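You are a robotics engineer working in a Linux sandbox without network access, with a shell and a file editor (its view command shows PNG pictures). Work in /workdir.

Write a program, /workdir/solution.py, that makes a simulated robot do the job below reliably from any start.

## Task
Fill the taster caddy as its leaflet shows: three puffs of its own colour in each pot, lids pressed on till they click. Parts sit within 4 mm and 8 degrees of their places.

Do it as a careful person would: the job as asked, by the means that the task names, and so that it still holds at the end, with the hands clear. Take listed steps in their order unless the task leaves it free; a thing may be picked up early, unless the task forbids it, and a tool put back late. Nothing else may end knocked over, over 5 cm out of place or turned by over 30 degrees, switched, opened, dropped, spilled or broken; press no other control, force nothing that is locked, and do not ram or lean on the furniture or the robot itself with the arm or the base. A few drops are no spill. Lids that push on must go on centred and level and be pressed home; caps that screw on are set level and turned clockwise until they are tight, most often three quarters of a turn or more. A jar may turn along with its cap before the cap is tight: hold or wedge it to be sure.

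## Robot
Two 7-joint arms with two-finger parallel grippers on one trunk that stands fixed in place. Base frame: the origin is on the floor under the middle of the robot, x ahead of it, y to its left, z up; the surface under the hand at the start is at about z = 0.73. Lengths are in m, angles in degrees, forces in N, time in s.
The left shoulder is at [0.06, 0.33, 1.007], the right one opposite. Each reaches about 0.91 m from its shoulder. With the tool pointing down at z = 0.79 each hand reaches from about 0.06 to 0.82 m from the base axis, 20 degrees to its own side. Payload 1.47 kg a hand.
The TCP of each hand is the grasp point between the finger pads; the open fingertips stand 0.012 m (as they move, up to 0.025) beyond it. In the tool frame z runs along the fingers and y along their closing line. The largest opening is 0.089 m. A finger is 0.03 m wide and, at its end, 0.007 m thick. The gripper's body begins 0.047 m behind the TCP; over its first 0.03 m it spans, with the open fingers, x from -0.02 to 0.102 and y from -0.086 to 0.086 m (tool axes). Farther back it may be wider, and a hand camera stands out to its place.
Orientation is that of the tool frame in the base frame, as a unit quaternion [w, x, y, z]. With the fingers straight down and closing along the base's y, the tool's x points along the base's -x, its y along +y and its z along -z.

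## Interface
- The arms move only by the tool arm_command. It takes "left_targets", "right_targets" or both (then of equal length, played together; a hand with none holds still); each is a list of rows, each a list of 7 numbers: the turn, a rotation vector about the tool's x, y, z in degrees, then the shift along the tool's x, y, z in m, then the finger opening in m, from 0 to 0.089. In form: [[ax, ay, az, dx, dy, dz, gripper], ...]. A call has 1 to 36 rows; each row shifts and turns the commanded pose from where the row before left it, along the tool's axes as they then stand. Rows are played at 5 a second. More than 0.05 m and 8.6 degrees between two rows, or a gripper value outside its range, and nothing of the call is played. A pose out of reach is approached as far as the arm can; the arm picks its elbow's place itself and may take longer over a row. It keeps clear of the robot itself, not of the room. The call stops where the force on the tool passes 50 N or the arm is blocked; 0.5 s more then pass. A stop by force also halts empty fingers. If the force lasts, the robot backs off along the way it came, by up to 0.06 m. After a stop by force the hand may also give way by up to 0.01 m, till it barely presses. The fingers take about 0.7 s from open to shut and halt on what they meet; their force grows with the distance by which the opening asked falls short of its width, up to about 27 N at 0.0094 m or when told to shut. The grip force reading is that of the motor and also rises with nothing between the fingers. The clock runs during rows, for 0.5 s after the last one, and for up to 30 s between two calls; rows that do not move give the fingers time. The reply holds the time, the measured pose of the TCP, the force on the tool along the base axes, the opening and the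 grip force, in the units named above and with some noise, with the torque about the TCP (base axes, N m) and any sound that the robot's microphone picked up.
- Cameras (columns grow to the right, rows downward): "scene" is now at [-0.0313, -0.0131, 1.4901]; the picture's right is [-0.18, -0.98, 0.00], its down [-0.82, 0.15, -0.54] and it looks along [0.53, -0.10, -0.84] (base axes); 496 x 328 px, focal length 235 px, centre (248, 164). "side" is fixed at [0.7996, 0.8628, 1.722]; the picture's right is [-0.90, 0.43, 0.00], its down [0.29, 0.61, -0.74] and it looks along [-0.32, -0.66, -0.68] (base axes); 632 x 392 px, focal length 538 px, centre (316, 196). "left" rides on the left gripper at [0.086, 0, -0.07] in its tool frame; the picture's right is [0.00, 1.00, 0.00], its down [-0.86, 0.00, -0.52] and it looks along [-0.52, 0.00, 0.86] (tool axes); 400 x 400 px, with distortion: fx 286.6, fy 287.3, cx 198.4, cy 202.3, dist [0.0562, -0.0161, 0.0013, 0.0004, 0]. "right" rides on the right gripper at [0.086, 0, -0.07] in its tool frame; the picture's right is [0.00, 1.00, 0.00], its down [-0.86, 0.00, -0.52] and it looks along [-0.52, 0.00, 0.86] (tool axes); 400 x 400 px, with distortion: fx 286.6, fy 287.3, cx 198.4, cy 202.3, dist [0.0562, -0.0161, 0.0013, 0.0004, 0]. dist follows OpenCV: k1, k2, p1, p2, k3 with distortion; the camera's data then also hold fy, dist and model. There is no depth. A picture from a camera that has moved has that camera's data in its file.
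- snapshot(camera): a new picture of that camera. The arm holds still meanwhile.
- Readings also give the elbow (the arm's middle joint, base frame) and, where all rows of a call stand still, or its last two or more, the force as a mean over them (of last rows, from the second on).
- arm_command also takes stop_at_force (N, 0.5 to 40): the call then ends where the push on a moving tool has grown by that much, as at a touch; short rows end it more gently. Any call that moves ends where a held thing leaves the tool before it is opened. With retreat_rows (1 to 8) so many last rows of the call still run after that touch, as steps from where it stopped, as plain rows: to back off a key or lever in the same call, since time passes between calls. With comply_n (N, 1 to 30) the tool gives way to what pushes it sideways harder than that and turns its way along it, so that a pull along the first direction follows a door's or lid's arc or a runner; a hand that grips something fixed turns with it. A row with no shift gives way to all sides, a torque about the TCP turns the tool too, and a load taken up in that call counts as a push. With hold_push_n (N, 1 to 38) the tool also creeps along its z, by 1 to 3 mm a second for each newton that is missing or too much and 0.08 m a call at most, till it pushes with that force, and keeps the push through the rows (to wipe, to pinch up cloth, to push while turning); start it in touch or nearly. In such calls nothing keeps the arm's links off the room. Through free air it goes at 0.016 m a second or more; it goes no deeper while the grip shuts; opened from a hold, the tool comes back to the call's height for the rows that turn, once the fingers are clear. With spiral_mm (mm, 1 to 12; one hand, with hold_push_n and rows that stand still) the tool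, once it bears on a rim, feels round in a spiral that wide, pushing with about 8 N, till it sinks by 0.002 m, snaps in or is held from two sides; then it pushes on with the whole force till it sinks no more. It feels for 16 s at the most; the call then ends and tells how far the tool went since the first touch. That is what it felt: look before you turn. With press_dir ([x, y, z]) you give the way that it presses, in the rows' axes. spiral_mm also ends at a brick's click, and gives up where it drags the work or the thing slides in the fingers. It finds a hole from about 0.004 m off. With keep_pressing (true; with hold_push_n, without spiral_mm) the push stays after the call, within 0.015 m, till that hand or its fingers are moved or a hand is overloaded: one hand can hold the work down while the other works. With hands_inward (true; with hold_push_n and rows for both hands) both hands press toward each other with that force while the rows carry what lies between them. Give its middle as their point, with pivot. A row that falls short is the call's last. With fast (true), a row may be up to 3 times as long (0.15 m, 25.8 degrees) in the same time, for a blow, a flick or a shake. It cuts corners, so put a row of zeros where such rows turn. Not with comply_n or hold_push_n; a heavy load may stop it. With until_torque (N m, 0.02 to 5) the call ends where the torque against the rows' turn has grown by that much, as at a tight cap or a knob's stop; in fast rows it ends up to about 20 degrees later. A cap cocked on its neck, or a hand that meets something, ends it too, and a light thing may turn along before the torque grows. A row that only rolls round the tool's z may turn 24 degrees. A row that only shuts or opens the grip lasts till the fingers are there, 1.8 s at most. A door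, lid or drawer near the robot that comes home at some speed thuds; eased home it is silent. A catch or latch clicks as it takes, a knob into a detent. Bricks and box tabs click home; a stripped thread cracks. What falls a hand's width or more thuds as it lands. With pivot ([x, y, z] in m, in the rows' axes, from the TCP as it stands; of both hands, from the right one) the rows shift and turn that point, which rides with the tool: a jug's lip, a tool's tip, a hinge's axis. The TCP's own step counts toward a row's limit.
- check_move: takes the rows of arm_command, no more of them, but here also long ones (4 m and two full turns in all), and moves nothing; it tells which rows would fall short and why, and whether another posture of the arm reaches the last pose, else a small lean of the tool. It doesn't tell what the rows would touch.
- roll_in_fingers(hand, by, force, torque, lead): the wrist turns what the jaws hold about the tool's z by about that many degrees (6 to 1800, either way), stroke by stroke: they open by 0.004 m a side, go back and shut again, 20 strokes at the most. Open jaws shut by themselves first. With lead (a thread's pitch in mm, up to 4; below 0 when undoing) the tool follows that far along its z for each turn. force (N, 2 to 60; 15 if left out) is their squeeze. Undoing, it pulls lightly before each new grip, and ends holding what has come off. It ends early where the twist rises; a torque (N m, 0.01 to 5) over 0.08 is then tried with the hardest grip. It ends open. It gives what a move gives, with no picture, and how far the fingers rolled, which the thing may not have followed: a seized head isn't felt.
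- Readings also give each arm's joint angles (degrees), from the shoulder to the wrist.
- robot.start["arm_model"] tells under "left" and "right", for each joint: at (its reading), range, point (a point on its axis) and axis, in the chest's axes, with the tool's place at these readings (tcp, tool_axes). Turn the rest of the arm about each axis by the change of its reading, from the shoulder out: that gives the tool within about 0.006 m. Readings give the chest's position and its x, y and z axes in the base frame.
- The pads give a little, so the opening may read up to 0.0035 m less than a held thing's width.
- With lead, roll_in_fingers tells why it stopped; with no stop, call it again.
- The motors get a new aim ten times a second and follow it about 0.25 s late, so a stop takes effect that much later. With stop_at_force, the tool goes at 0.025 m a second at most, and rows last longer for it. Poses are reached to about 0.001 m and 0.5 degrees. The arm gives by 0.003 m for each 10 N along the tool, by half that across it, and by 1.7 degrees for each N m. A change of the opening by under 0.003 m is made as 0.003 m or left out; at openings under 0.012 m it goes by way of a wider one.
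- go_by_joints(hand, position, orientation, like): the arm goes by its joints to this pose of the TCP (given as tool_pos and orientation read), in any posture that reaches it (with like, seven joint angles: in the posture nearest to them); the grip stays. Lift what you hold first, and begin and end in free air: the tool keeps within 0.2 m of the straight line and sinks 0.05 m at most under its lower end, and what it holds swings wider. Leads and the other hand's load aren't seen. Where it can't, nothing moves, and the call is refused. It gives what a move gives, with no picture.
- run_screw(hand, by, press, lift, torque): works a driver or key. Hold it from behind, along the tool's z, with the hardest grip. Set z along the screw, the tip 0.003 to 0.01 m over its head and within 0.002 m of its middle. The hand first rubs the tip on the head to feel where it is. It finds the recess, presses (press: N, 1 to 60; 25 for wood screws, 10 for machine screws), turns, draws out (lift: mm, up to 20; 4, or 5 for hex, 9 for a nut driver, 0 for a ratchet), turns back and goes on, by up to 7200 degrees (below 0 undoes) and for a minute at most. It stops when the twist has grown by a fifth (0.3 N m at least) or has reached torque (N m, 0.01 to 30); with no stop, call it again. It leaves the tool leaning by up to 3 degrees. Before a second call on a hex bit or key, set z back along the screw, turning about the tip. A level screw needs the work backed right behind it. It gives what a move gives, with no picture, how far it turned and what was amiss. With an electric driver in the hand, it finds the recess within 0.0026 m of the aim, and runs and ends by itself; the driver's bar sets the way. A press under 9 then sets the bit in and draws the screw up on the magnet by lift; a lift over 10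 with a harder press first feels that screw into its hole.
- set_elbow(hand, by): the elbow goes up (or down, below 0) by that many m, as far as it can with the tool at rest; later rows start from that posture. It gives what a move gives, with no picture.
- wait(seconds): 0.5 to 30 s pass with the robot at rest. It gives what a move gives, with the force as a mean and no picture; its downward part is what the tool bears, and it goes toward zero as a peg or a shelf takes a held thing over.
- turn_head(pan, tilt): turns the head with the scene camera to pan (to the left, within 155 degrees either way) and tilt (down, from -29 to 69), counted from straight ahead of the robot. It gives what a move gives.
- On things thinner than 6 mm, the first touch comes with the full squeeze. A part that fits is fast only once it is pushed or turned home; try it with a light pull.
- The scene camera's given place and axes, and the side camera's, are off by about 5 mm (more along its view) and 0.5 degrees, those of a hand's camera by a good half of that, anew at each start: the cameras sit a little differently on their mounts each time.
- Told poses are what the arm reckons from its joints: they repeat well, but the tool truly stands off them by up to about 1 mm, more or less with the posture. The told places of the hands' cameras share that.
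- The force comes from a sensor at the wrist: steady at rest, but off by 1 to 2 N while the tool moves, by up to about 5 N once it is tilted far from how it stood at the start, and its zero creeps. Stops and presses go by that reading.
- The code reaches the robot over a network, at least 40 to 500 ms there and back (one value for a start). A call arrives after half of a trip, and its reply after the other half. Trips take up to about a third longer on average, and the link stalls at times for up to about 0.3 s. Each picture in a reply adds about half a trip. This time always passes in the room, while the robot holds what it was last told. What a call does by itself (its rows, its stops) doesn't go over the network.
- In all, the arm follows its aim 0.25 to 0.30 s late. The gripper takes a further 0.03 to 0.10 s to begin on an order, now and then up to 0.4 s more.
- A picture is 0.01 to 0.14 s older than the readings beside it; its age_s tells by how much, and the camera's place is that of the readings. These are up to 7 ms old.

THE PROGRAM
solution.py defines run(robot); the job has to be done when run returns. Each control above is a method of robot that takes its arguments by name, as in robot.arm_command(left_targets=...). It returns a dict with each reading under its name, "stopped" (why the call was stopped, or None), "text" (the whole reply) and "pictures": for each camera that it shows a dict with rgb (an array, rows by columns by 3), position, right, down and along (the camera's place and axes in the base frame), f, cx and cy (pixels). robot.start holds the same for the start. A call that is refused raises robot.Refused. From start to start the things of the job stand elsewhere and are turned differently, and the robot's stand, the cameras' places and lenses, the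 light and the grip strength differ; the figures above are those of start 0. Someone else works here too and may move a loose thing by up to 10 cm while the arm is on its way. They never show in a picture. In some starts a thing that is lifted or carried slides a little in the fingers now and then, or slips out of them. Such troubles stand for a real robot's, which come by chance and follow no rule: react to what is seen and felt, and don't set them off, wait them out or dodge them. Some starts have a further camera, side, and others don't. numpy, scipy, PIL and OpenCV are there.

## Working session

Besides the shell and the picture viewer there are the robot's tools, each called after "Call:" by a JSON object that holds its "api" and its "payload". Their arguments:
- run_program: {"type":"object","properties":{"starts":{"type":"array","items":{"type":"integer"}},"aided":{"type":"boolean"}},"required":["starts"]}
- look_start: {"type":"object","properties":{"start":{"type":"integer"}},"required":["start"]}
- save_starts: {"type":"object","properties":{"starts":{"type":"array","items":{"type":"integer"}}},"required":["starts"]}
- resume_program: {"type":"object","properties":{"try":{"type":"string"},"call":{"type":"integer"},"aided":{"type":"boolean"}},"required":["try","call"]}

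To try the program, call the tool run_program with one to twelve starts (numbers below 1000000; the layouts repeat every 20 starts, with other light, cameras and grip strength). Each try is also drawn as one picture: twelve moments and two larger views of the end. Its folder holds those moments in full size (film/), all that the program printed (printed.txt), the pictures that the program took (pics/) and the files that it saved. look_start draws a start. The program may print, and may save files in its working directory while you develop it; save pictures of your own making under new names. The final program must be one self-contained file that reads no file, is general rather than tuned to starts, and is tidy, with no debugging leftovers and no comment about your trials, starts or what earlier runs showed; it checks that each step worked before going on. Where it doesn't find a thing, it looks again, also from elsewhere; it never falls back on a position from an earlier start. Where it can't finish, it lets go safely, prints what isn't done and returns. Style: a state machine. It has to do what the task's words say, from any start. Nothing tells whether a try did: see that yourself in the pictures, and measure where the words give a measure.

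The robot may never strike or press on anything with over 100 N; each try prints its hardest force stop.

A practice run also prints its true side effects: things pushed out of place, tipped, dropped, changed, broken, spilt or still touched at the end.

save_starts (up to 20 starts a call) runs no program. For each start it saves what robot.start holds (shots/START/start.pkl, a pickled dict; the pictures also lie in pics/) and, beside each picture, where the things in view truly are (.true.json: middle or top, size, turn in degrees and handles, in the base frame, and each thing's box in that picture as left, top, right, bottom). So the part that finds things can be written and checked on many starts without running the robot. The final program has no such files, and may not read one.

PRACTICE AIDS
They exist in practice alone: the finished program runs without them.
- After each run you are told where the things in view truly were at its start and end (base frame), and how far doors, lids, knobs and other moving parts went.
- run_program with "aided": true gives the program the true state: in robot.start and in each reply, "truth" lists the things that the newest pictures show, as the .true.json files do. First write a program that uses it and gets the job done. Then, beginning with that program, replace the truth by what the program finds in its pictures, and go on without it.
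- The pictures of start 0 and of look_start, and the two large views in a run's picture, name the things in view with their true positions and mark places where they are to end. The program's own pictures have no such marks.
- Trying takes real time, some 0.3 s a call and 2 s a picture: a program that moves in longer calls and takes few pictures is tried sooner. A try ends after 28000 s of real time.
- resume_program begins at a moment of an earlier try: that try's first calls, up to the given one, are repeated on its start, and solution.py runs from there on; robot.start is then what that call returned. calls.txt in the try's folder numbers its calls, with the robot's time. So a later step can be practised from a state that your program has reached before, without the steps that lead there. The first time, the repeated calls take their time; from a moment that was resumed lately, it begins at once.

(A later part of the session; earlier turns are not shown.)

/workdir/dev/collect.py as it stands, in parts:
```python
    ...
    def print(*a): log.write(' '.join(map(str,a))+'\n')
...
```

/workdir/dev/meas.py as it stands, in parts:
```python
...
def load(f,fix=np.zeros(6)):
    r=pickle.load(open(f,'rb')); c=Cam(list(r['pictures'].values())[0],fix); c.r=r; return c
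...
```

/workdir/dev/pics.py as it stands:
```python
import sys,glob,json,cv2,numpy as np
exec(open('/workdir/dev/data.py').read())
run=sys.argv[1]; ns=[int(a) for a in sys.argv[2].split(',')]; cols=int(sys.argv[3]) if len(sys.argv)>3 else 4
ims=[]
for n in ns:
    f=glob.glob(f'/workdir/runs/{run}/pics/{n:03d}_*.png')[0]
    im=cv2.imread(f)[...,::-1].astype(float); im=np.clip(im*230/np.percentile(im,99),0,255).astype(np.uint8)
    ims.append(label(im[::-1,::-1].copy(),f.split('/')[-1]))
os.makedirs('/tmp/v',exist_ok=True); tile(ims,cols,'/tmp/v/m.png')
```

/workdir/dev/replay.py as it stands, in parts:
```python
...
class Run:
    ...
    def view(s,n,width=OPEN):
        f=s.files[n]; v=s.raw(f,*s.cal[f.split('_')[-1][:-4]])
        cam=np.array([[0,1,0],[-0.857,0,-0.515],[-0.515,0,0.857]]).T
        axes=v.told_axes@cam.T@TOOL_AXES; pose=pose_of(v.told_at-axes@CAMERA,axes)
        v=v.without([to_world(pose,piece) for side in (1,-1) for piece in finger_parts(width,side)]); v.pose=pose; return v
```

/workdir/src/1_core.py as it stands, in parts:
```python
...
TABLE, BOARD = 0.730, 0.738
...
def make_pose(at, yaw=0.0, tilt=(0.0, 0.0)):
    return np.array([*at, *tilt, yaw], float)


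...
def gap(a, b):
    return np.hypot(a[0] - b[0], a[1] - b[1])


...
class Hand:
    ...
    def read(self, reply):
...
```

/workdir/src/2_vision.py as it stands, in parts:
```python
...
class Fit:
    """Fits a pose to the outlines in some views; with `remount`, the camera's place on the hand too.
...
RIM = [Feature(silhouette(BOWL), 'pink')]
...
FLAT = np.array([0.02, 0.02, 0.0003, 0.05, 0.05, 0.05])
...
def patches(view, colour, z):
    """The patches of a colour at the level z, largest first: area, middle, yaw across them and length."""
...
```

```bash
cd /workdir; cat src/2_vision.py; cat dev/replay.py; cat dev/hook.py
```

```text
# ---------------------------------------------------------------- seeing colours

HUES = {'yellow': (34, 64, 0.30), 'red': (-15, 22, 0.30), 'green': (66, 170, 0.17),
        'purple': (215, 280, 0.16), 'pink': (-48, -18, 0.22), 'wood': (21, 38, 0.30)}
PUFF_HUES = {'red': (-15, 25), 'yellow': (25, 58), 'green': (58, 120)}
TINTS = {'yellow': (0.5, 0.5, -1), 'red': (1, -0.5, -0.5), 'green': (-0.5, 1, -0.5),
         'purple': (-0.5, -0.5, 1), 'wood': (1, 0, -1), 'pink': (1, -1, 0), 'puff': (0.1, 0.2, -1),
         'pale': (0.5, 0.5, 0), 'grey': (1 / 3, 1 / 3, 1 / 3)}


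def white_point(view):
    """The camera's colour cast, from the brighter of the pale pixels."""
    top = view.raw.max(-1)
    pale = (top - view.raw.min(-1) < 0.3 * top) & (top < 250)
    if pale.sum() < 500:
        return np.ones(3)
    pixels = view.raw[pale & (top >= np.median(top[pale]))]
    return np.median(pixels / pixels.mean(-1, keepdims=True), 0)


def colour_mask(view, colour):
    """For each pixel, from 0 to 1, how surely it has this colour."""
    if colour == 'puff' and colour not in view.masks:
        view.masks[colour] = np.clip(tint(view, 'yellow') / (tint(view, 'grey') + 6) / 0.14 - 1, 0, 1)
    elif colour not in view.masks:
        hue, saturation, value = cv2.split(cv2.cvtColor(cv2.GaussianBlur(view.rgb, (0, 0), 0.9), cv2.COLOR_RGB2HSV))
        low, high, least = HUES[colour]
        inside = (high - low) / 2 - np.abs(wrap(hue - (low + high) / 2))
        strength = saturation * value / (value + 8)
        view.masks[colour] = (np.clip(inside / 4 + 0.5, 0, 1) * np.clip(2 * strength / least - 1.5, 0, 1)).astype('f4')
    return view.masks[colour]


def tint(view, colour):
    """A mix of the channels that is zero on anything grey and keeps its edges in place under blur."""
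    if ('tint', colour) not in view.masks:
        view.masks['tint', colour] = cv2.GaussianBlur(view.rgb @ np.float32(TINTS[colour]), (0, 0), 0.7)
    return view.masks['tint', colour]


def sample(image, pixels):
    flat = np.asarray(pixels, np.float32).reshape(-1, 2)
    padded = np.vstack([flat, np.zeros((-len(flat) % 256 + 256, 2), np.float32)]).reshape(-1, 256, 2)
    values = cv2.remap(image, padded, None, cv2.INTER_LINEAR, borderValue=0)
    return values.ravel()[:len(flat)].reshape(np.shape(pixels)[:-1])


# ---------------------------------------------------------------- shapes

WELLS = {'yellow': 0.076, 'red': 0.0, 'green': -0.076}
CADDY_FLOOR = 0.7423
POT = lathe((0.0255, 0.018), (0.022, -0.018))
LID = lathe((0.0274, 0.0053), (0.0284, 0.0038), (0.0282, -0.0055))
PUFF = lathe((0.0059, 0.008), (0.0071, 0.005), (0.0074, 0.0), (0.0071, -0.005), (0.0059, -0.008))
BAND = ((0.0248, 0.0085, 1), (0.0236, -0.0037, -1))
DOT = circle(0.014, 0.0)
CADDY_SIZE = (-0.050, 0.0742, 0.125)
CADDY_WALL = ((0.0, 0.015), (0.0007, -0.0045))
SIGN = grid((-0.0015, 0.0015), np.linspace(-0.035, 0.035, 7), (-0.035, 0.035))
STANDING = make_pose(np.zeros(3), 0, (0, 90))  # from a sign that lies flat, its top toward x, to the same sign as it stands
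BOWL = lathe((0.1175, 0.0375), (0.1175, 0.0355), (0.090, 0.0))
LEAFLET_HALF, LEAFLET_LEAN = 0.215, np.radians(30)


def silhouette(body):
    """The outline of a convex body: its points, their tangents and their outward directions."""
    def outline(pose, view):
        pixels = view.project(to_world(pose, body)).astype(np.float32)
        order = cv2.convexHull(pixels, returnPoints=False).ravel()
        order = np.r_[order, order[0]]
        length = np.r_[0, np.cumsum(np.linalg.norm(np.diff(pixels[order], axis=0), axis=1) + 1e-6)]
        marks = np.linspace(0, length[-1], int(np.clip(length[-1] / 2, 16, 90)), endpoint=False)
        piece = np.searchsorted(length, marks, 'right') - 1
        along = body[order[piece + 1]] - body[order[piece]]
        points = body[order[piece]] + along * ((marks - length[piece]) / np.diff(length)[piece])[:, None]
        return points, along, points - body.mean(0)
    return outline


def crown(pose, view):
    """The outline of a lid on its pot, without the lower edge, which runs into the pot's label."""
    points, along, outward = silhouette(LID)(pose, view)
    kept = points[:, 2] > -0.005
    return points[kept], along[kept], outward[kept]


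def band_edges(pose, view):
    """The upper and lower edge of a pot's label, where the camera sees it from outside."""
    eye, ring = to_local(pose, view.at), circle(1.0, 0.0, 90)
    ring = ring[(ring - 0.1 * UP) @ eye - 0.024 > 0.16 * np.linalg.norm(eye)]
    points = np.vstack([ring * radius + height * UP for radius, height, _ in BAND])
    return points, np.cross(points, UP), np.repeat([way * UP for _, _, way in BAND], len(ring), 0)


def caddy_edges(pose, view):
    """The caddy's outline: on each side the rim, or the foot where the camera sees the wall from outside."""
    eye, sides = to_local(pose, view.at), []
    for out, rim, span in ((toward(0), CADDY_SIZE[1], (-0.115, 0.115)), (toward(180), -CADDY_SIZE[0], (-0.115, 0.115)),
                           (toward(90), CADDY_SIZE[2], (-0.064, 0.04)), (toward(270), CADDY_SIZE[2], (-0.04, 0.064))):
        edges = [(rim - inset, height) for inset, height in CADDY_WALL]
        reach, height = max(edges, key=lambda edge: (edge[0] - eye @ out) / (eye[2] - edge[1]))
        along = np.cross(UP, out)
        sides += [(out * reach + along * s + UP * height, along, out - UP * (eye @ out - reach) / eye[2])
                  for s in np.arange(*span, 0.005)]
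    return tuple(np.array(column) for column in zip(*sides))


def sign_border(pose, view):
    """The red frame on the face of the sign that the camera sees."""
    face = np.copysign(0.0015, to_local(pose, view.at)[0])
    across, upward = np.linspace(-0.028, 0.028, 20), np.linspace(-0.012, 0.028, 15)
    points = np.vstack([grid([face], across, [0.0318, -0.0155]), grid([face], [0.0318, -0.0318], upward)])
    along = np.repeat([[0, 1, 0], [0, 0, 1]], [40, 30], 0)
    return points, along, points


def flat_border(pose, view):
    """The same frame, on a sign that lies flat."""
    return tuple(to_world(STANDING, vectors) for vectors in sign_border(compose(pose, STANDING), view))


class Feature:
    """An outline with a colour on its inner side."""

    def __init__(self, outline, colour, mix=None):
        self.outline, self.colour, self.mix = outline, colour, mix or colour

    def strength(self, view, pixels):
        """For profiles across the outline, in half pixels: how much each spot looks like it."""
        level, mask = sample(tint(view, self.mix), pixels), sample(colour_mask(view, self.colour), pixels)
        purity = level / (sample(tint(view, 'grey'), pixels) + 10)
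        fall = level[:, 4:-8] - level[:, 8:-4]
        inner = np.maximum(mask[:, 3:-9], mask[:, 1:-11])
        return fall * inner * (purity[:, 12:] < 0.55 * purity[:, 1:-11])

    def match(self, pose, view, reach):
        """Looks for the outline up to `reach` pixels off. Gives points, normals, places found and the count in view."""
        points, along, outward = self.outline(pose, view)
        if not len(points):
            return points, np.zeros((0, 2)), np.zeros((0, 2)), 0
        pixels, ahead, beside = (view.project(to_world(pose, points + 1e-4 * d / np.linalg.norm(d, axis=1)[:, None] * on))
                                 for d, on in ((along, 0), (along, 1), (outward, 1)))
        normals = (ahead - pixels)[:, ::-1] * [1, -1]
        normals *= (np.sign(((beside - pixels) * normals).sum(1)) / (np.linalg.norm(normals, axis=1) + 1e-9))[:, None]
        offsets = np.arange(-int(2 * reach) - 6, int(2 * reach) + 7) / 2
        profiles = pixels[:, None] + offsets[:, None] * normals[:, None]
        free = sample(view.free, profiles)
        free = (free[:, 2:-10] > 0.99) & (free[:, 10:-2] > 0.99)
        strength, offsets = self.strength(view, profiles) * free, offsets[6:-6]
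        best = np.argmax(strength * (1 - 0.5 * (offsets / reach) ** 2), 1)
        peak = strength[np.arange(len(best)), best]
        weights = np.clip(strength - 0.5 * peak[:, None], 0, None) * (np.abs(offsets - offsets[best][:, None]) <= 2)
        shift = (weights * offsets).sum(1) / (weights.sum(1) + 1e-9)
        seen = free[:, len(offsets) // 2]
        found = seen & (peak > max(2.5, 0.12 * np.percentile(peak, 85)))
        return points[found], normals[found], (pixels + shift[:, None] * normals)[found], seen.sum()


class Blot(Feature):
    """The outline of a puff, which is darker in blue than any ground it may lie on."""

    def strength(self, view, pixels):
        level, mask = sample(tint(view, self.mix), pixels), sample(colour_mask(view, self.colour), pixels)
        return (level[:, 4:-8] - level[:, 8:-4]) * np.maximum(mask[:, 2:-10], mask[:, :-12]) * (1 - mask[:, 12:])


class Lip(Feature):
    """A pale edge with a colour on its outer side."""

    def strength(self, view, pixels):
        level, mask = sample(tint(view, 'pale'), pixels), sample(colour_mask(view, self.colour), pixels)
        return (level[:, 4:-8] - level[:, 8:-4]) * (0.2 + np.minimum(mask[:, 10:-2], mask[:, 12:]))


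class Line(Feature):
    """A thin coloured line on a pale ground."""

    def strength(self, view, pixels):
        level = sample(tint(view, self.mix), pixels)
        return level[:, 6:-6] - np.maximum(level[:, :-12], level[:, 12:])


class Fit:
    """Fits a pose to the outlines in some views; with `remount`, the camera's place on the hand too.

    `spread` tells how far each number of the pose may lie from the guess. Afterwards `support` holds,
    for each view, the share of the visible outline that was found, and `count` how many points that is.
    """

    def __init__(self, features, views, guess, spread, reach=0.008, remount=False):
        self.features, self.views, self.remount = features, views, remount
        self.guess = np.r_[guess, np.zeros(6 * remount)]
        self.spread = np.r_[spread, [0.003, 0.003, 0.005] * remount, [0.4] * 3 * remount]
        self.state = self.guess.copy()
        for shrink in (1, 1, 0.6, 0.4, 0.25, 0, 0):
            reaches = [max(2.5, shrink * reach * view.scale(self.state)) for view in views]
            self.matches = [(index, feature.match(self.state[:6], view, reaches[index]))
                            for index, view in enumerate(views) for feature in features]
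            for _ in range(3):
                self.improve(np.mean(reaches) / 4)
        self.pose, self.mount = self.state[:6], self.state[6:]
        self.count, visible = np.zeros(len(views)), np.zeros(len(views))
        for (index, match), miss in zip(self.matches, self.misses(self.state)):
            self.count[index] += (np.abs(miss) < 1.2).sum()
            visible[index] += match[3]
        self.support = self.count / np.maximum(visible, 8)

    def misses(self, state):
        if self.remount:
            for view in self.views:
                view.remount(state[6:])
        axes = frame(state)
        return [((self.views[index].project(points @ axes.T + state[:3]) - found) * normals).sum(1)
                for index, (points, normals, found, _) in self.matches]

    def improve(self, tolerance):
        miss = np.concatenate(self.misses(self.state))
        nudges = np.diag(self.spread * 1e-3)
        slopes = np.array([np.concatenate(self.misses(self.state + nudge)) - miss for nudge in nudges]).T * 1e3
        weight = 1 / (1 + (miss / tolerance) ** 2) ** 2
        normal = slopes.T @ (slopes * weight[:, None]) + np.eye(len(self.state))
        pull = slopes.T @ (miss * weight) + (self.state - self.guess) / self.spread
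        self.state = self.state - np.linalg.solve(normal, pull) * self.spread


DOTS = [Feature(silhouette(DOT + [0, y, 0]), colour) for colour, y in WELLS.items()]
CADDY = [Feature(caddy_edges, 'purple')]
RIM = [Feature(silhouette(BOWL), 'pink')]
MOUTH = [Lip(silhouette(circle(0.0255, 0.018)), 'purple')]
FLAT = np.array([0.02, 0.02, 0.0003, 0.05, 0.05, 0.05])
TURNED = np.array([0.02, 0.02, 0.0003, 0.05, 0.05, 10.0])


# ---------------------------------------------------------------- finding things

def patches(view, colour, z):
    """The patches of a colour at the level z, largest first: area, middle, yaw across them and length."""
    mask = cv2.morphologyEx(np.uint8(colour_mask(view, colour) * view.free > 0.5), cv2.MORPH_CLOSE, np.ones((3, 3)))
    found = []
    for contour in cv2.findContours(mask, cv2.RETR_EXTERNAL, cv2.CHAIN_APPROX_NONE)[0]:
        if len(contour) > 15:
            points = np.float32(view.ground(contour, z)[:, :2] * 1000)
            middle, (first, second), angle = cv2.minAreaRect(points)
            found.append((cv2.contourArea(points) / 1e6, np.r_[np.array(middle) / 1000, z],
                          (angle + 90 * (first < second)) % 180 - 90, max(first, second) / 1000))
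    return sorted(found, key=lambda patch: -patch[0])


def share(view, colour, pixels, hidden=0):
    """For each row of pixels, the share that has this colour; pixels out of sight count as `hidden`."""
    free = sample(view.free, pixels)
    return (sample(colour_mask(view, colour), pixels) * free + hidden * (1 - free)).mean(1)


def disc_score(view, colour, centres, axes, radius, half):
    """How well a round body of this colour, and nothing larger, explains the picture at each centre."""
    ring = circle(radius, 0.0, 16)
    near = (view.at - centres) @ axes @ ring.T / radius > radius
    rim = (ring + np.where(near, -half, half)[..., None] * UP) @ axes.T
    inner, outer = (view.project(centres[:, None] + size * rim) for size in (0.72, 1.2 + 0.003 / radius))
    return share(view, colour, inner) - share(view, colour, outer, hidden=1)


def band_score(view, colour, centres, axes):
    """How well a pot's label explains the picture at each centre."""
    facing = np.arctan2(*((view.at - centres) @ axes)[:, 1::-1].T)[:, None] + np.radians(np.arange(-56, 57, 14))
    arc = np.stack([np.cos(facing), np.sin(facing), 0 * facing], -1) * 0.0243
    above, *inside, below = (view.project(centres[:, None] + (arc + height * UP) @ axes.T)
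                             for height in (0.015, 0.0065, 0.0025, -0.0015, -0.011))
    spilled = np.maximum(share(view, colour, above, hidden=1), share(view, colour, below, hidden=1))
    return share(view, colour, np.hstack(inside)) - spilled


def lettering(view, pose):
    """How well a flat sign at this pose shows its red word at the top and nothing red below; positive if it does."""
    zones = (grid(np.linspace(*span, 7), np.linspace(-half, half, 19), [0.0015])
             for span, half in (((0.015, 0.025), 0.018), ((-0.01, 0.008), 0.026)))
    redness = tint(view, 'red') / (tint(view, 'grey') + 10)
    word, rest = (sample(redness, view.project(to_world(pose, zone))) for zone in zones)
    return min(word.mean(), 0.35) - 1.3 * np.percentile(np.abs(rest), 85) - 0.04


def red_frames(view):
    """Rough poses of a sign that has fallen, from red lines with four corners."""
    ridge = cv2.morphologyEx(tint(view, 'red'), cv2.MORPH_TOPHAT, np.ones((7, 7))) / (tint(view, 'grey') + 10)
< truncated lines 288-321 >
...), level)]
    ranges = np.linalg.norm(view.at - centres, axis=1)
    centres = centres[allowed(centres) & (ranges < 0.46) & (view.at[2] - level > 0.42 * ranges)]
    if not len(centres):
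        return []
    tilts = [lean * toward(way)[:2] for way in range(0, 360, 15)] if lean else [(0, 0)]
    if kind.name == 'pot' and not lean:
        tilts += [(16, 0), (-16, 0), (0, 16), (0, -16)]
    frames = [frame(make_pose(np.zeros(3), 0, tilt)) for tilt in tilts]
    if kind.name == 'pot':
        scores = np.array([band_score(view, colour, centres, axes) - 0.05 * any(tilt) for tilt, axes in zip(tilts, frames)])
    else:
        scores = np.array([disc_score(view, colour, centres, axes, kind.radius, kind.half) for axes in frames])
    found = []
    while len(found) < most and scores.max() > 0.35:
        tilt, cell = np.unravel_index(scores.argmax(), scores.shape)
        found.append(make_pose(centres[cell], 0, tilts[tilt]))
        scores[:, np.linalg.norm(centres - centres[cell], axis=1) < 1.8 * kind.radius] = 0
    return found


def right_way_round(views, pot):
    """The pot's pose, or the one turned end for end about its label: that whose clear body shows better."""
    def contrast(pose, view):
        points, _, outward = silhouette(POT)(pose, view)
        pixels = [view.project(to_world(pose, points + step * outward)) for step in (-0.04, 0.04)]
        inner, outer = (sample(tint(view, 'grey'), side) for side in pixels)
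        return np.mean(np.minimum(np.abs(inner - outer) / (inner + outer + 10), 0.06) * sample(view.free, pixels[0]))

    def worth(pose):
        mouth_rise = np.clip(90 - slope(pose), -8, 8) if abs(90 - slope(pose)) < 30 else 0
        return np.mean([contrast(pose, view) for view in views]) + 0.0004 * mouth_rise

    return max(pot, compose(pot, make_pose((BAND[0][1] + BAND[1][1]) * UP, 0, (180, 0))), key=worth)


def spot_leaflet(view, caddy):
    """Where the white leaflet leans behind the caddy, as seen from the caddy; None if its edges don't show."""
    def border(inset):
        half, foot = LEAFLET_HALF - inset, max(inset, -0.008)
        sheet = np.linspace([(0.02, half), (0.02, -half), (foot, -0.2)],
                            [(0.16, half), (0.16, -half), (foot, 0.2)], 20, axis=1)
        return sheet @ [[np.sin(LEAFLET_LEAN), 0, np.cos(LEAFLET_LEAN)], [0, 1, 0]]

    def contrast(pose):
        inner, *outer = (sample(tint(view, 'grey'), view.project(to_world(pose, edge))) for edge in borders)
        return np.median(1 - np.max(outer, 0) / (inner + 1), axis=1).min()

    borders, view = [border(inset) for inset in (0.006, -0.008, -0.02, -0.035)], view.seen_from(caddy)
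    best = max((make_pose([x, y, TABLE - CADDY_FLOOR], yaw) for x in np.arange(0.15, 0.23, 0.005)
                for y in np.arange(-0.15, 0.15, 0.005) for yaw in range(-6, 7, 2)), key=contrast)
    return best if contrast(best) > 0.22 else None


def puff_colour(view, pose):
    """The colour of a puff, from the pixels of it that the ground has tinged least."""
    pixels = view.project(pose[:3] + np.vstack([PUFF * 0.8, PUFF * 0.6]))
    rgb = np.stack([sample(view.rgb[..., channel], pixels) for channel in range(3)], -1)
    purest = np.argsort(-(rgb @ TINTS['yellow']) / (rgb.mean(1) + 25))[:len(rgb) // 3]
    hue = wrap(cv2.cvtColor(rgb[purest].mean(0)[None, None], cv2.COLOR_RGB2HSV)[0, 0, 0])
    return next((colour for colour, (low, high) in PUFF_HUES.items() if low <= hue < high), None)


def coloured_floor(view, pot, colour):
    """The spots of a pot's floor, each of a quarter of a square millimetre, that puffs hide in a view from above."""
    cells = grid(*[np.arange(-0.02, 0.0201, 0.0005)] * 2, [-0.005])
    cells = to_world(pot, cells[np.hypot(cells[:, 0], cells[:, 1]) < 0.0185])
    red, green, blue = (sample(view.rgb[..., channel], view.project(cells)) for channel in range(3))
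    return np.float32(cells[np.maximum(red, green) > (1.3 if colour == 'green' else 1.9) * blue + 4])


def puffs_on(spots):
    """The places of the fewest puffs that cover these spots."""
    for count in range(1, 5) if len(spots) > 120 else ():
        _, owners, middles = cv2.kmeans(spots, count, None, (cv2.TERM_CRITERIA_MAX_ITER, 30, 0), 8, cv2.KMEANS_PP_CENTERS)
        if np.mean(np.linalg.norm(spots - middles[owners.ravel()], axis=1) > 0.0098) < 0.04:
            return [make_pose(middle) for middle in middles]
    return []


@dataclass(frozen=True, eq=False)
class Kind:
    """A kind of part: its shape, how it is gripped and how freely its pose is fitted."""
    name: str
    body: np.ndarray
    radius: float
    half: float
    width: float  # between the pads, when held
    ask: float  # the opening that grips it
    clear: float  # the opening that clears it
    depth: float  # of the fingertips under its top
    entry: float  # how far it goes into its seat
    spread: tuple = (0.02, 0.02, 0.004, 10, 10, 0.05)
    rests: tuple = ((0.0, 0),)  # how it may come to rest: how much higher than usual, and at what tilt


POTS = Kind('pot', POT, 0.0255, 0.018, width=0.049, ask=0.0455, clear=0.061, depth=0.014, entry=0.010,
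            rests=((0.0, 0), (0.006, 85), (0.014, 0), (0.013, 32), (0.018, 85)))
LIDS = Kind('lid', LID, 0.0285, 0.0053, width=0.0567, ask=0.053, clear=0.068, depth=0.009, entry=0.007,
            rests=((0.0, 0), (-0.008, 0), (0.034, 0), (0.012, 22), (0.023, 45)))
PUFFS = Kind('puff', PUFF, 0.0075, 0.008, width=0.0145, ask=0.0125, clear=0.024, depth=0.011, entry=0.005,
             spread=(0.02, 0.02, 0.001, 0.5, 0.5, 0.05))
SIGNS = Kind('sign', SIGN, 0.040, 0.035, width=0.003, ask=0.0, clear=0.016, depth=0.018, entry=0.016,
             spread=(0.02, 0.02, 0.002, 3, 3, 15))
FLATS = Kind('flat sign', to_world(STANDING, SIGN), 0.050, 0.0015, width=0.070, ask=0.067, clear=0.077, depth=0.008,
             entry=0.005, spread=(0.02, 0.02, 0.01, 10, 10, 15))


class Part:
    """A pot, lid, puff or the sign, with its pose where that is known."""

    def __init__(self, kind, colour):
        self.kind, self.colour, self.pose = kind, colour, None
        self.placed = self.fallen = False

    def __str__(self):
        return f'{"a" if self.kind is PUFFS else "the"} {self.colour} {self.kind.name}' if self.is_round() else 'the sign'

    def is_round(self):
        return self.kind not in (SIGNS, FLATS)

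    def feature(self, pose):
        """The outline by which the part is known at this pose."""
        if self.kind is PUFFS:
            return Blot(silhouette(PUFF), 'puff')
        if self.kind is LIDS:
            return Feature(crown if pose[2] > BOARD + 0.03 else silhouette(LID), self.colour)
        if self.kind is POTS:
            return Feature(band_edges, self.colour)
        return Line(sign_border if self.kind is SIGNS else flat_border, self.colour)

    def points(self):
        return to_world(self.pose, self.kind.body)

    def toppled(self):
        return self.kind is POTS and slope(self.pose) > 50

    def fit(self, views, guess, spread=None, reach=0.008):
        """The part's pose in these views, or None unless the last of them shows it there."""
        spread = self.kind.spread if spread is None else spread
        fit = Fit([self.feature(guess)], views, guess, spread, min(reach, 0.6 * self.kind.radius))
        if self.kind is PUFFS:
            good = fit.support[-1] >= 0.5 and fit.count[-1] >= 9 and self.colour == puff_colour(views[-1], fit.pose)
        elif self.kind is FLATS:
            good = fit.support[-1] >= 0.75 and fit.count[-1] >= 36 and lettering(views[-1], fit.pose) > 0
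        else:
            good = fit.support[-1] >= 0.6 and fit.count[-1] >= 24
        return fit.pose if good else None

    def spot(self, view, allowed, anyhow=False):
        """A pose, in the allowed region, at which one view shows such a part, or None; `anyhow` it may have fallen."""
        for rest in self.kind.rests[:None if anyhow else 1]:
            for guess in guesses(view, self.kind, self.colour, allowed, 14 if self.kind is PUFFS else 3, *rest):
                pose = guess if self.kind is SIGNS else self.fit([view], guess)
                if pose is not None and slope(pose - guess) < 30 and allowed(pose[None, :3])[0]:
                    return pose
        return None
import json
exec(open('/workdir/dev/data.py').read())
class Run:
    def __init__(s,name):
        s.P=f'/workdir/runs/{name}/pics/'; s.cal={}; j=Job(FakeRobot)
        s.files={int(f.split('/')[-1][:3]):f for f in sorted(glob.glob(s.P+'*_left.png')+glob.glob(s.P+'*_right.png')) if '/000_' not in f}
        for side in ('left','right'):
            L=[f for f in s.files.values() if side in f.split('/')[-1]][:5]
            w=white_point(s.raw(L[0])); vs=[s.raw(f,white=w) for f in L]
            fit=Fit(DOTS,vs,j.spot_caddy(vs[0],DOTS).pose,[0.02,0.02,0.0007,0.1,0.1,5],0.01,remount=True); s.cal[side]=(fit.mount,w)
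            s.caddy=make_pose([*fit.pose[:2],CADDY_FLOOR],fit.pose[5])
    def raw(s,f,mount=np.zeros(6),white=np.ones(3)):
        d=json.load(open(f[:-3]+'json')); d['rgb']=cv2.imread(f)[...,::-1].copy(); return View(d,mount,white)
    def view(s,n,width=OPEN):
        f=s.files[n]; v=s.raw(f,*s.cal[f.split('_')[-1][:-4]])
        cam=np.array([[0,1,0],[-0.857,0,-0.515],[-0.515,0,0.857]]).T
        axes=v.told_axes@cam.T@TOOL_AXES; pose=pose_of(v.told_at-axes@CAMERA,axes)
        v=v.without([to_world(pose,piece) for side in (1,-1) for piece in finger_parts(width,side)]); v.pose=pose; return v


# ---- development hook
import pickle as _pickle, builtins as _b, traceback as _tb, time as _time
np.set_printoptions(suppress=True, linewidth=200)
_NAMES = {('pot', 'yellow'): 'cheese pot', ('pot', 'red'): 'chilli pot', ('pot', 'green'): 'seaweed pot',
          ('puff', 'yellow'): 'cheese puff', ('puff', 'red'): 'chilli puff', ('puff', 'green'): 'seaweed puff',
          ('lid', 'yellow'): 'yellow pot lid', ('lid', 'red'): 'red pot lid', ('lid', 'green'): 'green pot lid', ('sign', 'red'): 'taster sign', ('flat sign', 'red'): 'taster sign'}
class _Spy:
    def __init__(s, robot):
        s._r = robot; s.start = robot.start; s.Refused = robot.Refused; s.calls = 0; s.job = None; s.state = ''; s.truth = []; s.clock = 0
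        s.log = open('log.txt', 'w', buffering=1); s.shots = open('shots.pkl', 'wb'); s.n = 0; s.seen = {}; s.jlog = open('joints.txt', 'w', buffering=1)
    def say(s, *a): s.log.write(f'[{s.calls} {s.clock:.0f}s] ' + ' '.join(map(str, a)) + '\n')
    def __getattr__(s, name):
        f = getattr(s._r, name)
        def call(**k):
            s.calls += 1
            r = f(**k); s.clock = r.get('clock', s.clock)
            if name in ('arm_command', 'set_elbow') and s.job:
                h = s.job.hand; s.jlog.write(f"{s.calls} {name[0]} {h.side} {r[h.side + '_tool_pos']} {r[h.side + '_joint angles']} {r[h.side + '_gripper_width']} {r[h.side + '_finger_force']} {r[h.side + '_wrist_force']}\n")
            if r.get('heard'): s.say('   heard', r['heard'])
            if r.get('stopped') and 'as much as was asked' not in r['stopped']: s.say('   stopped', r['stopped'][:70], 'w', s.job.hand.width)
            if name == 'check_move' and 'fall short' in r['text']: s.say('   check', r['text'][:260].replace('\n', ' '))
            if name == 'snapshot':
                t = r.get('truth') or []; t = t['things'] if isinstance(t, dict) else t
                s.truth = t; j = s.job; h = j.hand; s.n += 1
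                for a in t:
                    if 'puff' not in a['name']:
                        o = s.seen.get(a['name'])
                        if o and np.linalg.norm(np.subtract(o, a['centre'])) > 0.004 and not (j.part and _NAMES[j.part.kind.name, j.part.colour] == a['name'] and (j.hold is not None or s.state in ('LOCATE', 'CHECK') and s.after_insert)):
                            s.say('   MOVED', a['name'], o, '->', a['centre'], 'tilt', a['tilt'])
                        s.seen[a['name']] = a['centre']
                _pickle.dump(dict(n=s.n, call=s.calls, cam=k['camera'], pictures=r['pictures'], truth=t, pose=h.pose, width=h.width, side=h.side, mount=h.mount, white=h.white, state=s.state,
                                  part=j.part and j.bench.parts.index(j.part), hold=j.hold, poses=[(p.pose, p.placed) for p in j.bench.parts], caddy=j.bench.caddy, bowl=j.bench.bowl), s.shots); s.shots.flush()
            return r
        return call
    after_insert = False
    def error(s, part):
        if part is None or part.pose is None: return ''
        c = [a for a in s.truth if a['name'] == _NAMES[part.kind.name, part.colour]]
        if not c: return f'at {part.pose.round(3)}'
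        a = min(c, key=lambda a: np.linalg.norm(part.pose[:3] - a['centre']))
        return f"at {part.pose[:3].round(4)} err {((part.pose[:3] - a['centre']) * 1e3).round(1)} tilt {slope(part.pose):.0f}/{a['tilt']}"
def run(robot):
    spy = _Spy(robot); job = spy.job = Job(spy)
    def say(*a):
        spy.say('!!', *a)
    globals()['print'] = say; globals()['LOG'] = spy.say
    def wrap_state(name):
        f = getattr(job, name)
        def g():
            spy.state = name.upper(); r = f()
            if name == 'insert': spy.after_insert = True
            if name in ('choose', 'grasp'): spy.after_insert = False
            extra = ''
            if name in ('locate', 'carry', 'check', 'search'): extra = spy.error(job.part)
            if name == 'carry' and job.part.kind in (LIDS, PUFFS): extra += ' | pot ' + spy.error(job.bench.pots[job.part.colour])
            if name in ('grasp', 'carry', 'hand_over') and job.hold is not None: extra += f' {job.hand.side} hand {job.hand.pose[3:].round()} w {job.hand.width} hold {(job.hold[:3] * 1e3).round(1)} {job.hold[3:].round(1)}'
            if name == 'check' and job.part.kind is PUFFS:
                pot = [a for a in spy.truth if a['name'] == _NAMES['pot', job.part.colour]]
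                if pot: extra = 'IN ' + ' '.join(f"{((np.subtract(a['centre'], pot[0]['centre'])) * 1e3).round().astype(int)}t{a['tilt']}" for a in spy.truth if 'puff' in a['name'] and gap(a['centre'], pot[0]['centre']) < 0.03)
            if name == "survey": extra = ' '.join(str(p) for p in job.bench.parts if p.pose is None) + f' bowl {((job.bench.bowl - job.bench.caddy)[:2] * 1e3).round()} pics {spy.n}'
            if name != 'choose': spy.say(name, job.part or '', '->', r.name, f'#{spy.n}', extra)
            return r
        setattr(job, name, g)
    for st in State:
        if hasattr(job, st.name.lower()): wrap_state(st.name.lower())
    feel = Hand.feel
    def feel2(h, pose, **k):
        r = feel(h, pose, **k); spy.say('   feel', ((h.pose - pose)[:3] * 1e3).round(1), 'f', h.force); return r
    Hand.feel = feel2
    try: job.run()
    except Exception:
        spy.say(_tb.format_exc()); _b.print('CRASH', _tb.format_exc()[-300:])
    spy.say('end', spy.n, 'pictures'); _b.print(sum(p.placed for p in job.bench.parts), 'of 16')
```

```bash
cd /workdir; ls runs | tail -30; cat runs/034_start113/printed.txt; ls runs/034_start113/pics/*.png | head -60 | xargs -n1 basename | tr '\n' ' '; head -5 runs/034_start113/calls.txt; grep -n -i "bowl" -r shots/13/pics/*.true.json | head -3; ls shots | head -30
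```

```text
031_start35
031_start39
032_start100
032_start101
032_start102
032_start103
032_start104
032_start105
032_start106
032_start107
032_start108
032_start109
032_start110
032_start111
033_start101
033_start14
033_start19
033_start7
034_start112
034_start113
034_start114
034_start115
034_start116
034_start117
034_start118
034_start119
034_start120
034_start121
034_start122
034_start123
GRASP, the green pot: it is no longer there
GRASP, a green puff: no way to grip it
GRASP, a green puff: no way to grip it
GRASP, a green puff: no way to grip it
GRASP, a green puff: no way to grip it
GRASP, a green puff: no way to grip it
GRASP, a green puff: no way to grip it
GRASP, a green puff: no way to grip it
GRASP, a green puff: no way to grip it
GRASP, a green puff: no way to grip it
GRASP, a green puff: no way to grip it
Not in place: a green puff, a green puff, a green puff, the yellow lid, the red lid, the green lid, the sign
000_left.png 000_right.png 000_scene.png 000_side.png 005_scene.png 010_left.png 013_left.png 017_left.png 021_left.png 024_left.png 031_right.png 034_right.png 038_right.png 042_right.png 045_right.png 049_right.png 053_right.png 056_right.png 061_right.png 066_left.png 070_left.png 074_left.png 077_left.png 081_left.png 086_right.png 089_right.png 093_right.png 098_left.png 101_left.png 105_left.png 109_left.png 127_left.png 135_left.png 138_left.png 143_right.png 146_right.png 151_right.png 164_right.png 173_right.png 177_right.png 180_right.png 183_right.png 188_right.png 193_right.png 196_right.png 201_right.png 204_right.png 207_right.png 211_right.png 225_right.png 232_right.png 236_right.png 241_left.png 244_left.png 249_left.png 265_left.png 274_left.png 277_left.png 281_left.png 285_left.png 1 3.0 s arm_command
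2 6.1 s arm_command
3 7.6 s turn_head
4 7.9 s snapshot
5 12.1 s set_elbow
0
1
10
11
12
13
14
15
16
17
18
19
2
3
4
5
6
7
8
9
```

```bash
cd /workdir; cat dev/data.py; sed -n 40,110p runs/034_start113/calls.txt | cut -c1-200
```

```text
import sys, glob, pickle, numpy as np, cv2, os
src = ''.join(open(f).read() for f in sorted(glob.glob('/workdir/src/*.py')))
exec(compile(src, 'src', 'exec'))
np.set_printoptions(suppress=True, linewidth=170)
def white_of(rgb):
    top = rgb.max(-1); pale = (top - rgb.min(-1) < 0.3 * top) & (top < 250)
    pale &= top > np.percentile(top[pale], 50)
    w = np.median(rgb[pale] / rgb[pale].mean(-1, keepdims=True), 0)
    return w
def load(f, mount=np.zeros(6), white=np.ones(3)):
    r = pickle.load(open(f, 'rb')); cam = list(r['pictures'])[0]
    v = View(r['pictures'][cam], mount, white)
    if cam != 'scene':
        v = v.without([to_world(r['pose'], piece) for side in (1, -1) for piece in finger_parts(r['width'], side)])
    v.r, v.name = r, f
    return v
def truth(run):
    T = {}
    for f in sorted(glob.glob(run + '/*.pkl')):
        for t in pickle.load(open(f, 'rb')).get('truth') or []:
            T[t['name'] if 'puff' not in t['name'] else (t['name'], round(t['centre'][0], 2), round(t['centre'][1], 2))] = t
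    return T
RUNS = sorted(glob.glob('/workdir/runs/009_*'), key=lambda s: int(s.split('start')[-1]))
def tile(ims, cols, out):
    h = max(i.shape[0] for i in ims); w = max(i.shape[1] for i in ims)
    ims = [cv2.copyMakeBorder(i, 0, h - i.shape[0], 0, w - i.shape[1], 0) for i in ims]
    while len(ims) % cols: ims.append(np.zeros_like(ims[0]))
    cv2.imwrite(out, np.vstack([np.hstack(ims[i:i + cols]) for i in range(0, len(ims), cols)])[..., ::-1])
def draw(v, feats, pose, centre, half=45, zoom=4, gain=None, fit=None):
    c = v.project(np.array(centre[:3])); x0, y0 = (c - half).round().astype(int)
    M = np.float32([[zoom, 0, (-x0 + .5) * zoom - .5], [0, zoom, (-y0 + .5) * zoom - .5]])
    im = cv2.warpAffine(v.rgb * (0.55 + 0.45 * v.free[..., None]), M, (2 * half * zoom,) * 2, flags=cv2.INTER_CUBIC)
    im = np.clip(im * (gain or 220 / max(np.percentile(im, 98), 40)), 0, 255).astype(np.uint8)
    for f in feats:
        pts = f.outline(pose, v)[0]
        if not len(pts): continue
        for q in v.project(to_world(pose, pts)) @ M[:, :2].T + M[:, 2]: cv2.circle(im, tuple(int(round(a)) for a in q), 1, (0, 255, 255), -1)
        for q in f.match(pose, v, 2.5)[2] @ M[:, :2].T + M[:, 2]: cv2.circle(im, tuple(int(round(a)) for a in q), 1, (255, 0, 255), -1)
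    return im[::-1, ::-1].copy()
def label(im, text):
    cv2.putText(im, text, (3, 12), 0, 0.42, (0, 0, 0), 3); cv2.putText(im, text, (3, 12), 0, 0.42, (255, 255, 0), 1); return im
def calib(run):
    p = run + '/cal.npz'
    return dict(np.load(p))
def loadc(f):
    C = calib(os.path.dirname(f)); v = load(f); s = v.r['side']
    v.remount(C[s]); v.balance(C[s + 'w']); return v
def shots(run):
    out = []
    with open(f'/workdir/runs/{run}/shots.pkl', 'rb') as f:
        while True:
            try: out.append(pickle.load(f))
            except EOFError: return out
def view_of(r):
    v = View(r['pictures'][r['cam']], r['mount'], r['white']) if r['cam'] != 'scene' else View(r['pictures']['scene'])
    if r['cam'] != 'scene': v = v.without([to_world(r['pose'], piece) for side in (1, -1) for piece in finger_parts(r['width'], side)])
    v.r = r; return v
def show(run, ns, cols=4, out='/tmp/v/m.png', scale=1):
    S = {r['n']: r for r in shots(run)}
    tile([label(cv2.resize(S[n]['pictures'][S[n]['cam']]['rgb'][::-1, ::-1], None, fx=scale, fy=scale, interpolation=cv2.INTER_AREA if scale < 1 else cv2.INTER_CUBIC).copy(), f"{n} {S[n]['state']}") for n in ns], cols, out)
class FakeRobot:
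    start={'chest position':[0,0,1.007]}
    for s in ('left','right'): start.update({s+'_orientation':[0,0,1,0],s+'_tool_pos':[.4,.3 if s=='left' else -.3,1],s+'_joint angles':[0,0,0,0,0,0,-150],s+'_wrist_force':[0,0,0],s+'_gripper_width':.02,s+'_finger_force':0})
def job_at(r):
    j=Job(FakeRobot); b=j.bench; b.board=b.caddy=r['caddy']; b.bowl=r['bowl']
    for p,(pose,placed) in zip(b.parts,r['poses']): p.pose,p.placed=pose,placed
    b.holder=b.sign.pose if not b.sign.placed else None
    j.part=b.parts[r['part']] if r['part'] is not None else None
    j.hand=j.hands[r['side']=='left']; j.hand.pose=r['pose']; j.hand.width=r['width']; j.hold=r['hold']
    return j
def shot(run,n): return [r for r in shots(run) if r['n']==n][0]
40 69.2 s snapshot
41 69.8 s check_move
42 72.7 s arm_command
43 73.1 s snapshot
44 73.7 s check_move
45 77.4 s arm_command
46 77.8 s snapshot
47 78.4 s check_move
48 84.1 s arm_command
49 84.5 s snapshot
50 91.5 s arm_command
51 91.8 s check_move
52 95.1 s arm_command
53 95.4 s snapshot
54 96.5 s check_move
55 99.2 s arm_command
56 99.6 s snapshot
57 100.2 s check_move
58 103.3 s arm_command
59 103.7 s snapshot
60 104.5 s check_move
61 107.6 s arm_command
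62 108.0 s snapshot
63 108.6 s check_move
64 113.3 s arm_command
65 113.7 s snapshot
66 118.2 s arm_command
67 118.5 s check_move
68 121.5 s arm_command
69 121.8 s snapshot
70 122.4 s check_move
71 124.7 s arm_command
72 125.1 s snapshot
73 125.7 s check_move
74 131.2 s arm_command
75 131.5 s snapshot
76 136.4 s arm_command
77 136.8 s check_move
78 139.7 s arm_command
79 140.0 s snapshot
80 140.8 s check_move
81 144.3 s arm_command
82 144.6 s snapshot
83 145.2 s check_move
84 148.9 s arm_command
85 149.4 s snapshot
86 151.2 s arm_command
87 151.5 s check_move
88 154.8 s arm_command
89 155.2 s snapshot
90 156.7 s arm_command
91 157.8 s arm_command
92 158.9 s arm_command
93 160.1 s arm_command
94 163.2 s arm_command
95 164.3 s arm_command
96 165.4 s arm_command
97 166.5 s arm_command
98 167.7 s arm_command
99 169.9 s arm_command
100 171.3 s arm_command
101 173.0 s arm_command
102 173.4 s check_move
103 176.3 s arm_command
104 176.6 s snapshot
105 178.0 s arm_command
106 182.4 s arm_command
107 183.9 s arm_command
108 185.6 s arm_command
109 186.0 s check_move
110 188.3 s arm_command
```

```bash
cd /workdir; python3 dev/pics.py 034_start113 49,53,56,61,66,70,74,77,81,86,89,93 4
```

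```text
(no output)
```

View /tmp/v/m.png

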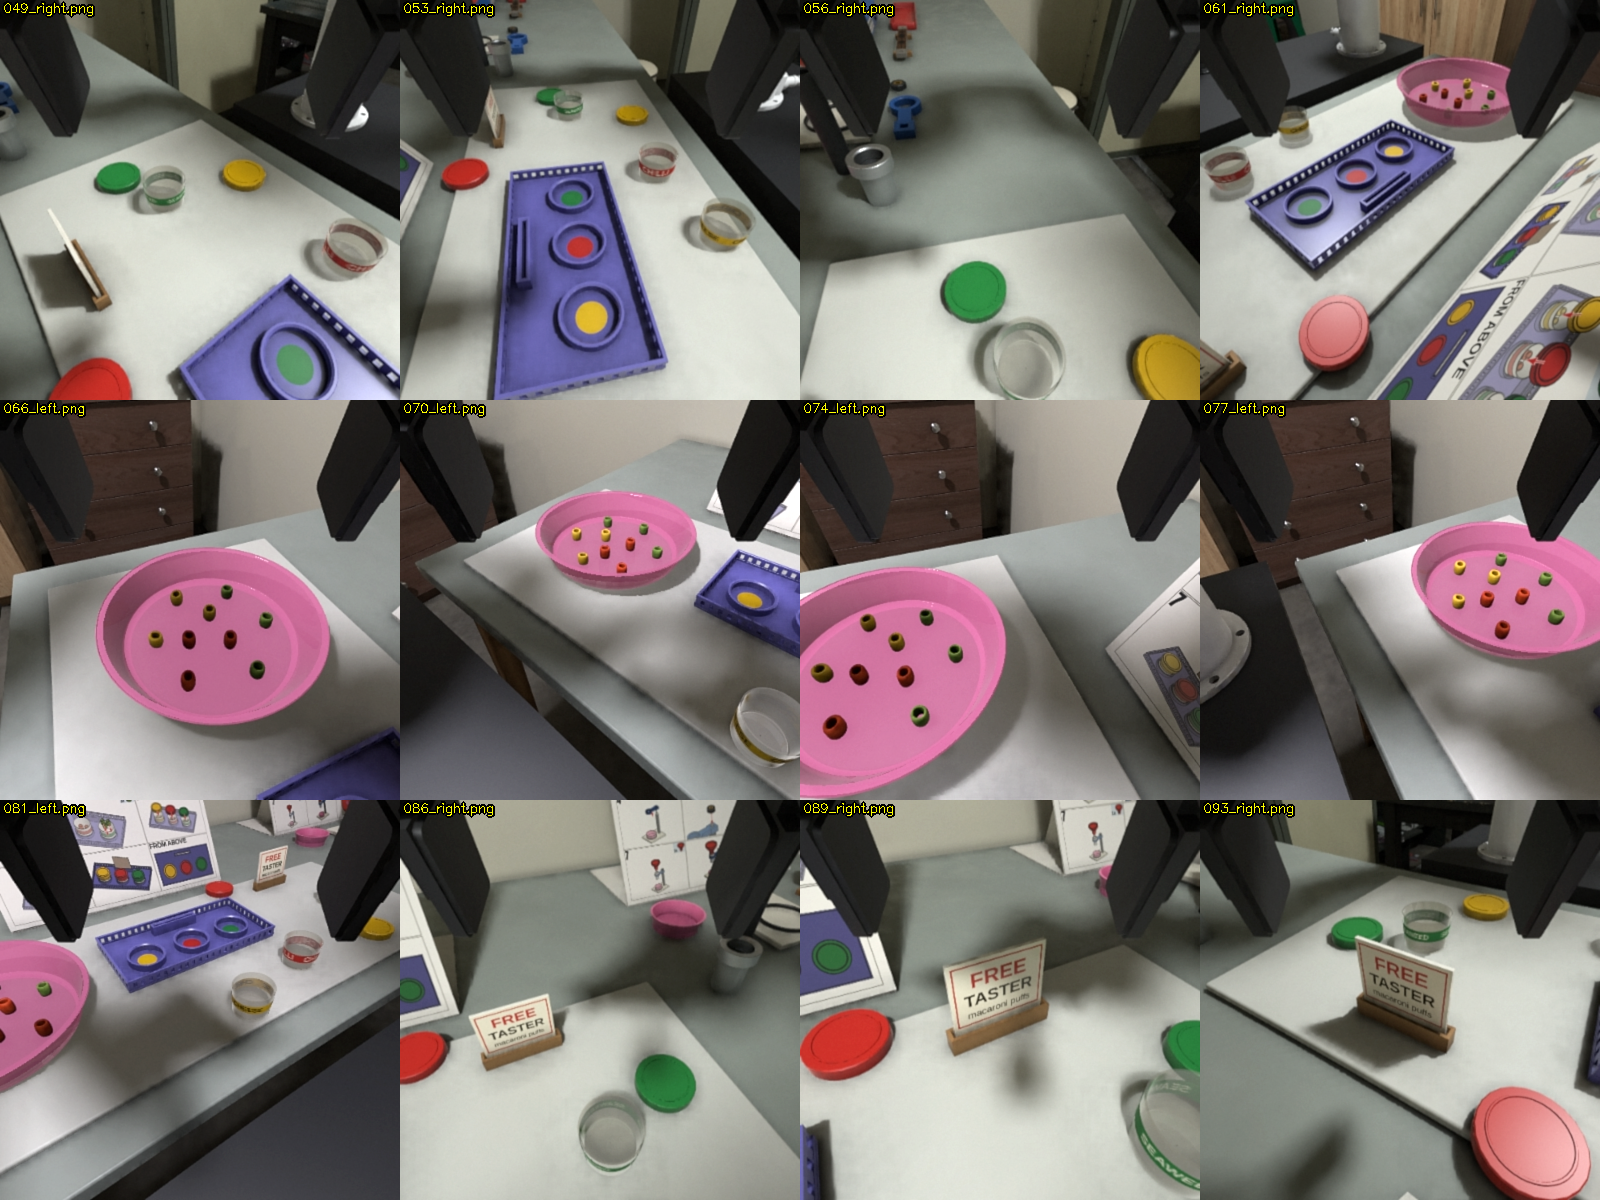

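```bash
cd /workdir; cat > /tmp/t1.py <<'E'
exec(open('dev/replay.py').read())
R=Run('034_start113'); print(R.caddy)
for n in (61,66,70,74,77,81,98,101,105,109):
    v=R.view(n)
    for area,middle,_,_ in patches(v,'pink',BOARD+0.03)[:1]:
        fit=Fit(RIM,[v],make_pose([*middle[:2],BOARD]),FLAT,0.03)
        print(n,round(area,4),'gap',round(gap(middle,v.at),3),'h',round(v.at[2],3),((fit.pose-R.caddy)[:2]*1e3).round(1),fit.support.round(2),fit.count)
E
python3 /tmp/t1.py; python3 dev/pics.py 034_start113 98,101,105,109 4; cat shots/13/pics/000_scene.true.json | python3 -c "
import json,sys
d=json.load(sys.stdin)
for t in (d['things'] if isinstance(d,dict) else d): print(t['name'],t.get('centre'),t.get('size'))"
```

```text
[ 0.42629891 -0.03037898  0.7423      0.          0.         -0.40797894]
61 0.047 gap 0.551 h 0.994 [-24.3 287. ] [0.38] [28.]
66 0.0452 gap 0.214 h 0.993 [-16.5 280.8] [0.84] [76.]
70 0.0465 gap 0.39 h 0.993 [-14.7 281.4] [0.56] [50.]
74 0.0378 gap 0.204 h 0.991 [-21.2 280.7] [1.] [55.]
77 0.0405 gap 0.302 h 0.994 [-14.3 277.5] [0.53] [34.]
81 0.0165 gap 0.315 h 0.992 [-25.1 218.7] [0.07] [3.]
98 0.0434 gap 0.06 h 0.99 [-16.8 276. ] [0.38] [26.]
101 0.0258 gap 0.452 h 0.89 [ -2.9 283.2] [0.62] [25.]
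105 0.0094 gap 0.693 h 0.887 [ 174.3 -437.5] [0.] [0.]
109 0.0004 gap 0.2 h 0.898 [-39.7   0.3] [0.] [0.]
cheese pot [0.271, -0.019, 0.756] [0.051, 0.051, 0.036]
cheese puff [0.39, 0.307, 0.75] [0.016, 0.016, 0.016]
cheese puff [0.349, 0.255, 0.75] [0.016, 0.016, 0.016]
cheese puff [0.417, 0.269, 0.75] [0.016, 0.016, 0.016]
chilli pot [0.306, -0.137, 0.756] [0.051, 0.051, 0.036]
chilli puff [0.381, 0.242, 0.75] [0.016, 0.016, 0.016]
chilli puff [0.364, 0.197, 0.75] [0.016, 0.016, 0.016]
chilli puff [0.422, 0.225, 0.75] [0.016, 0.016, 0.016]
seaweed pot [0.405, -0.324, 0.756] [0.051, 0.051, 0.036]
seaweed puff [0.451, 0.294, 0.75] [0.016, 0.016, 0.016]
seaweed puff [0.471, 0.235, 0.75] [0.016, 0.016, 0.016]
seaweed puff [0.43, 0.183, 0.75] [0.016, 0.016, 0.016]
taster sign [0.524, -0.28, 0.773] [0.07, 0.003, 0.07]
yellow pot lid [0.297, -0.296, 0.743] [0.057, 0.057, 0.01]
red pot lid [0.561, -0.179, 0.743] [0.057, 0.057, 0.01]
green pot lid [0.433, -0.395, 0.743] [0.057, 0.057, 0.01]
```

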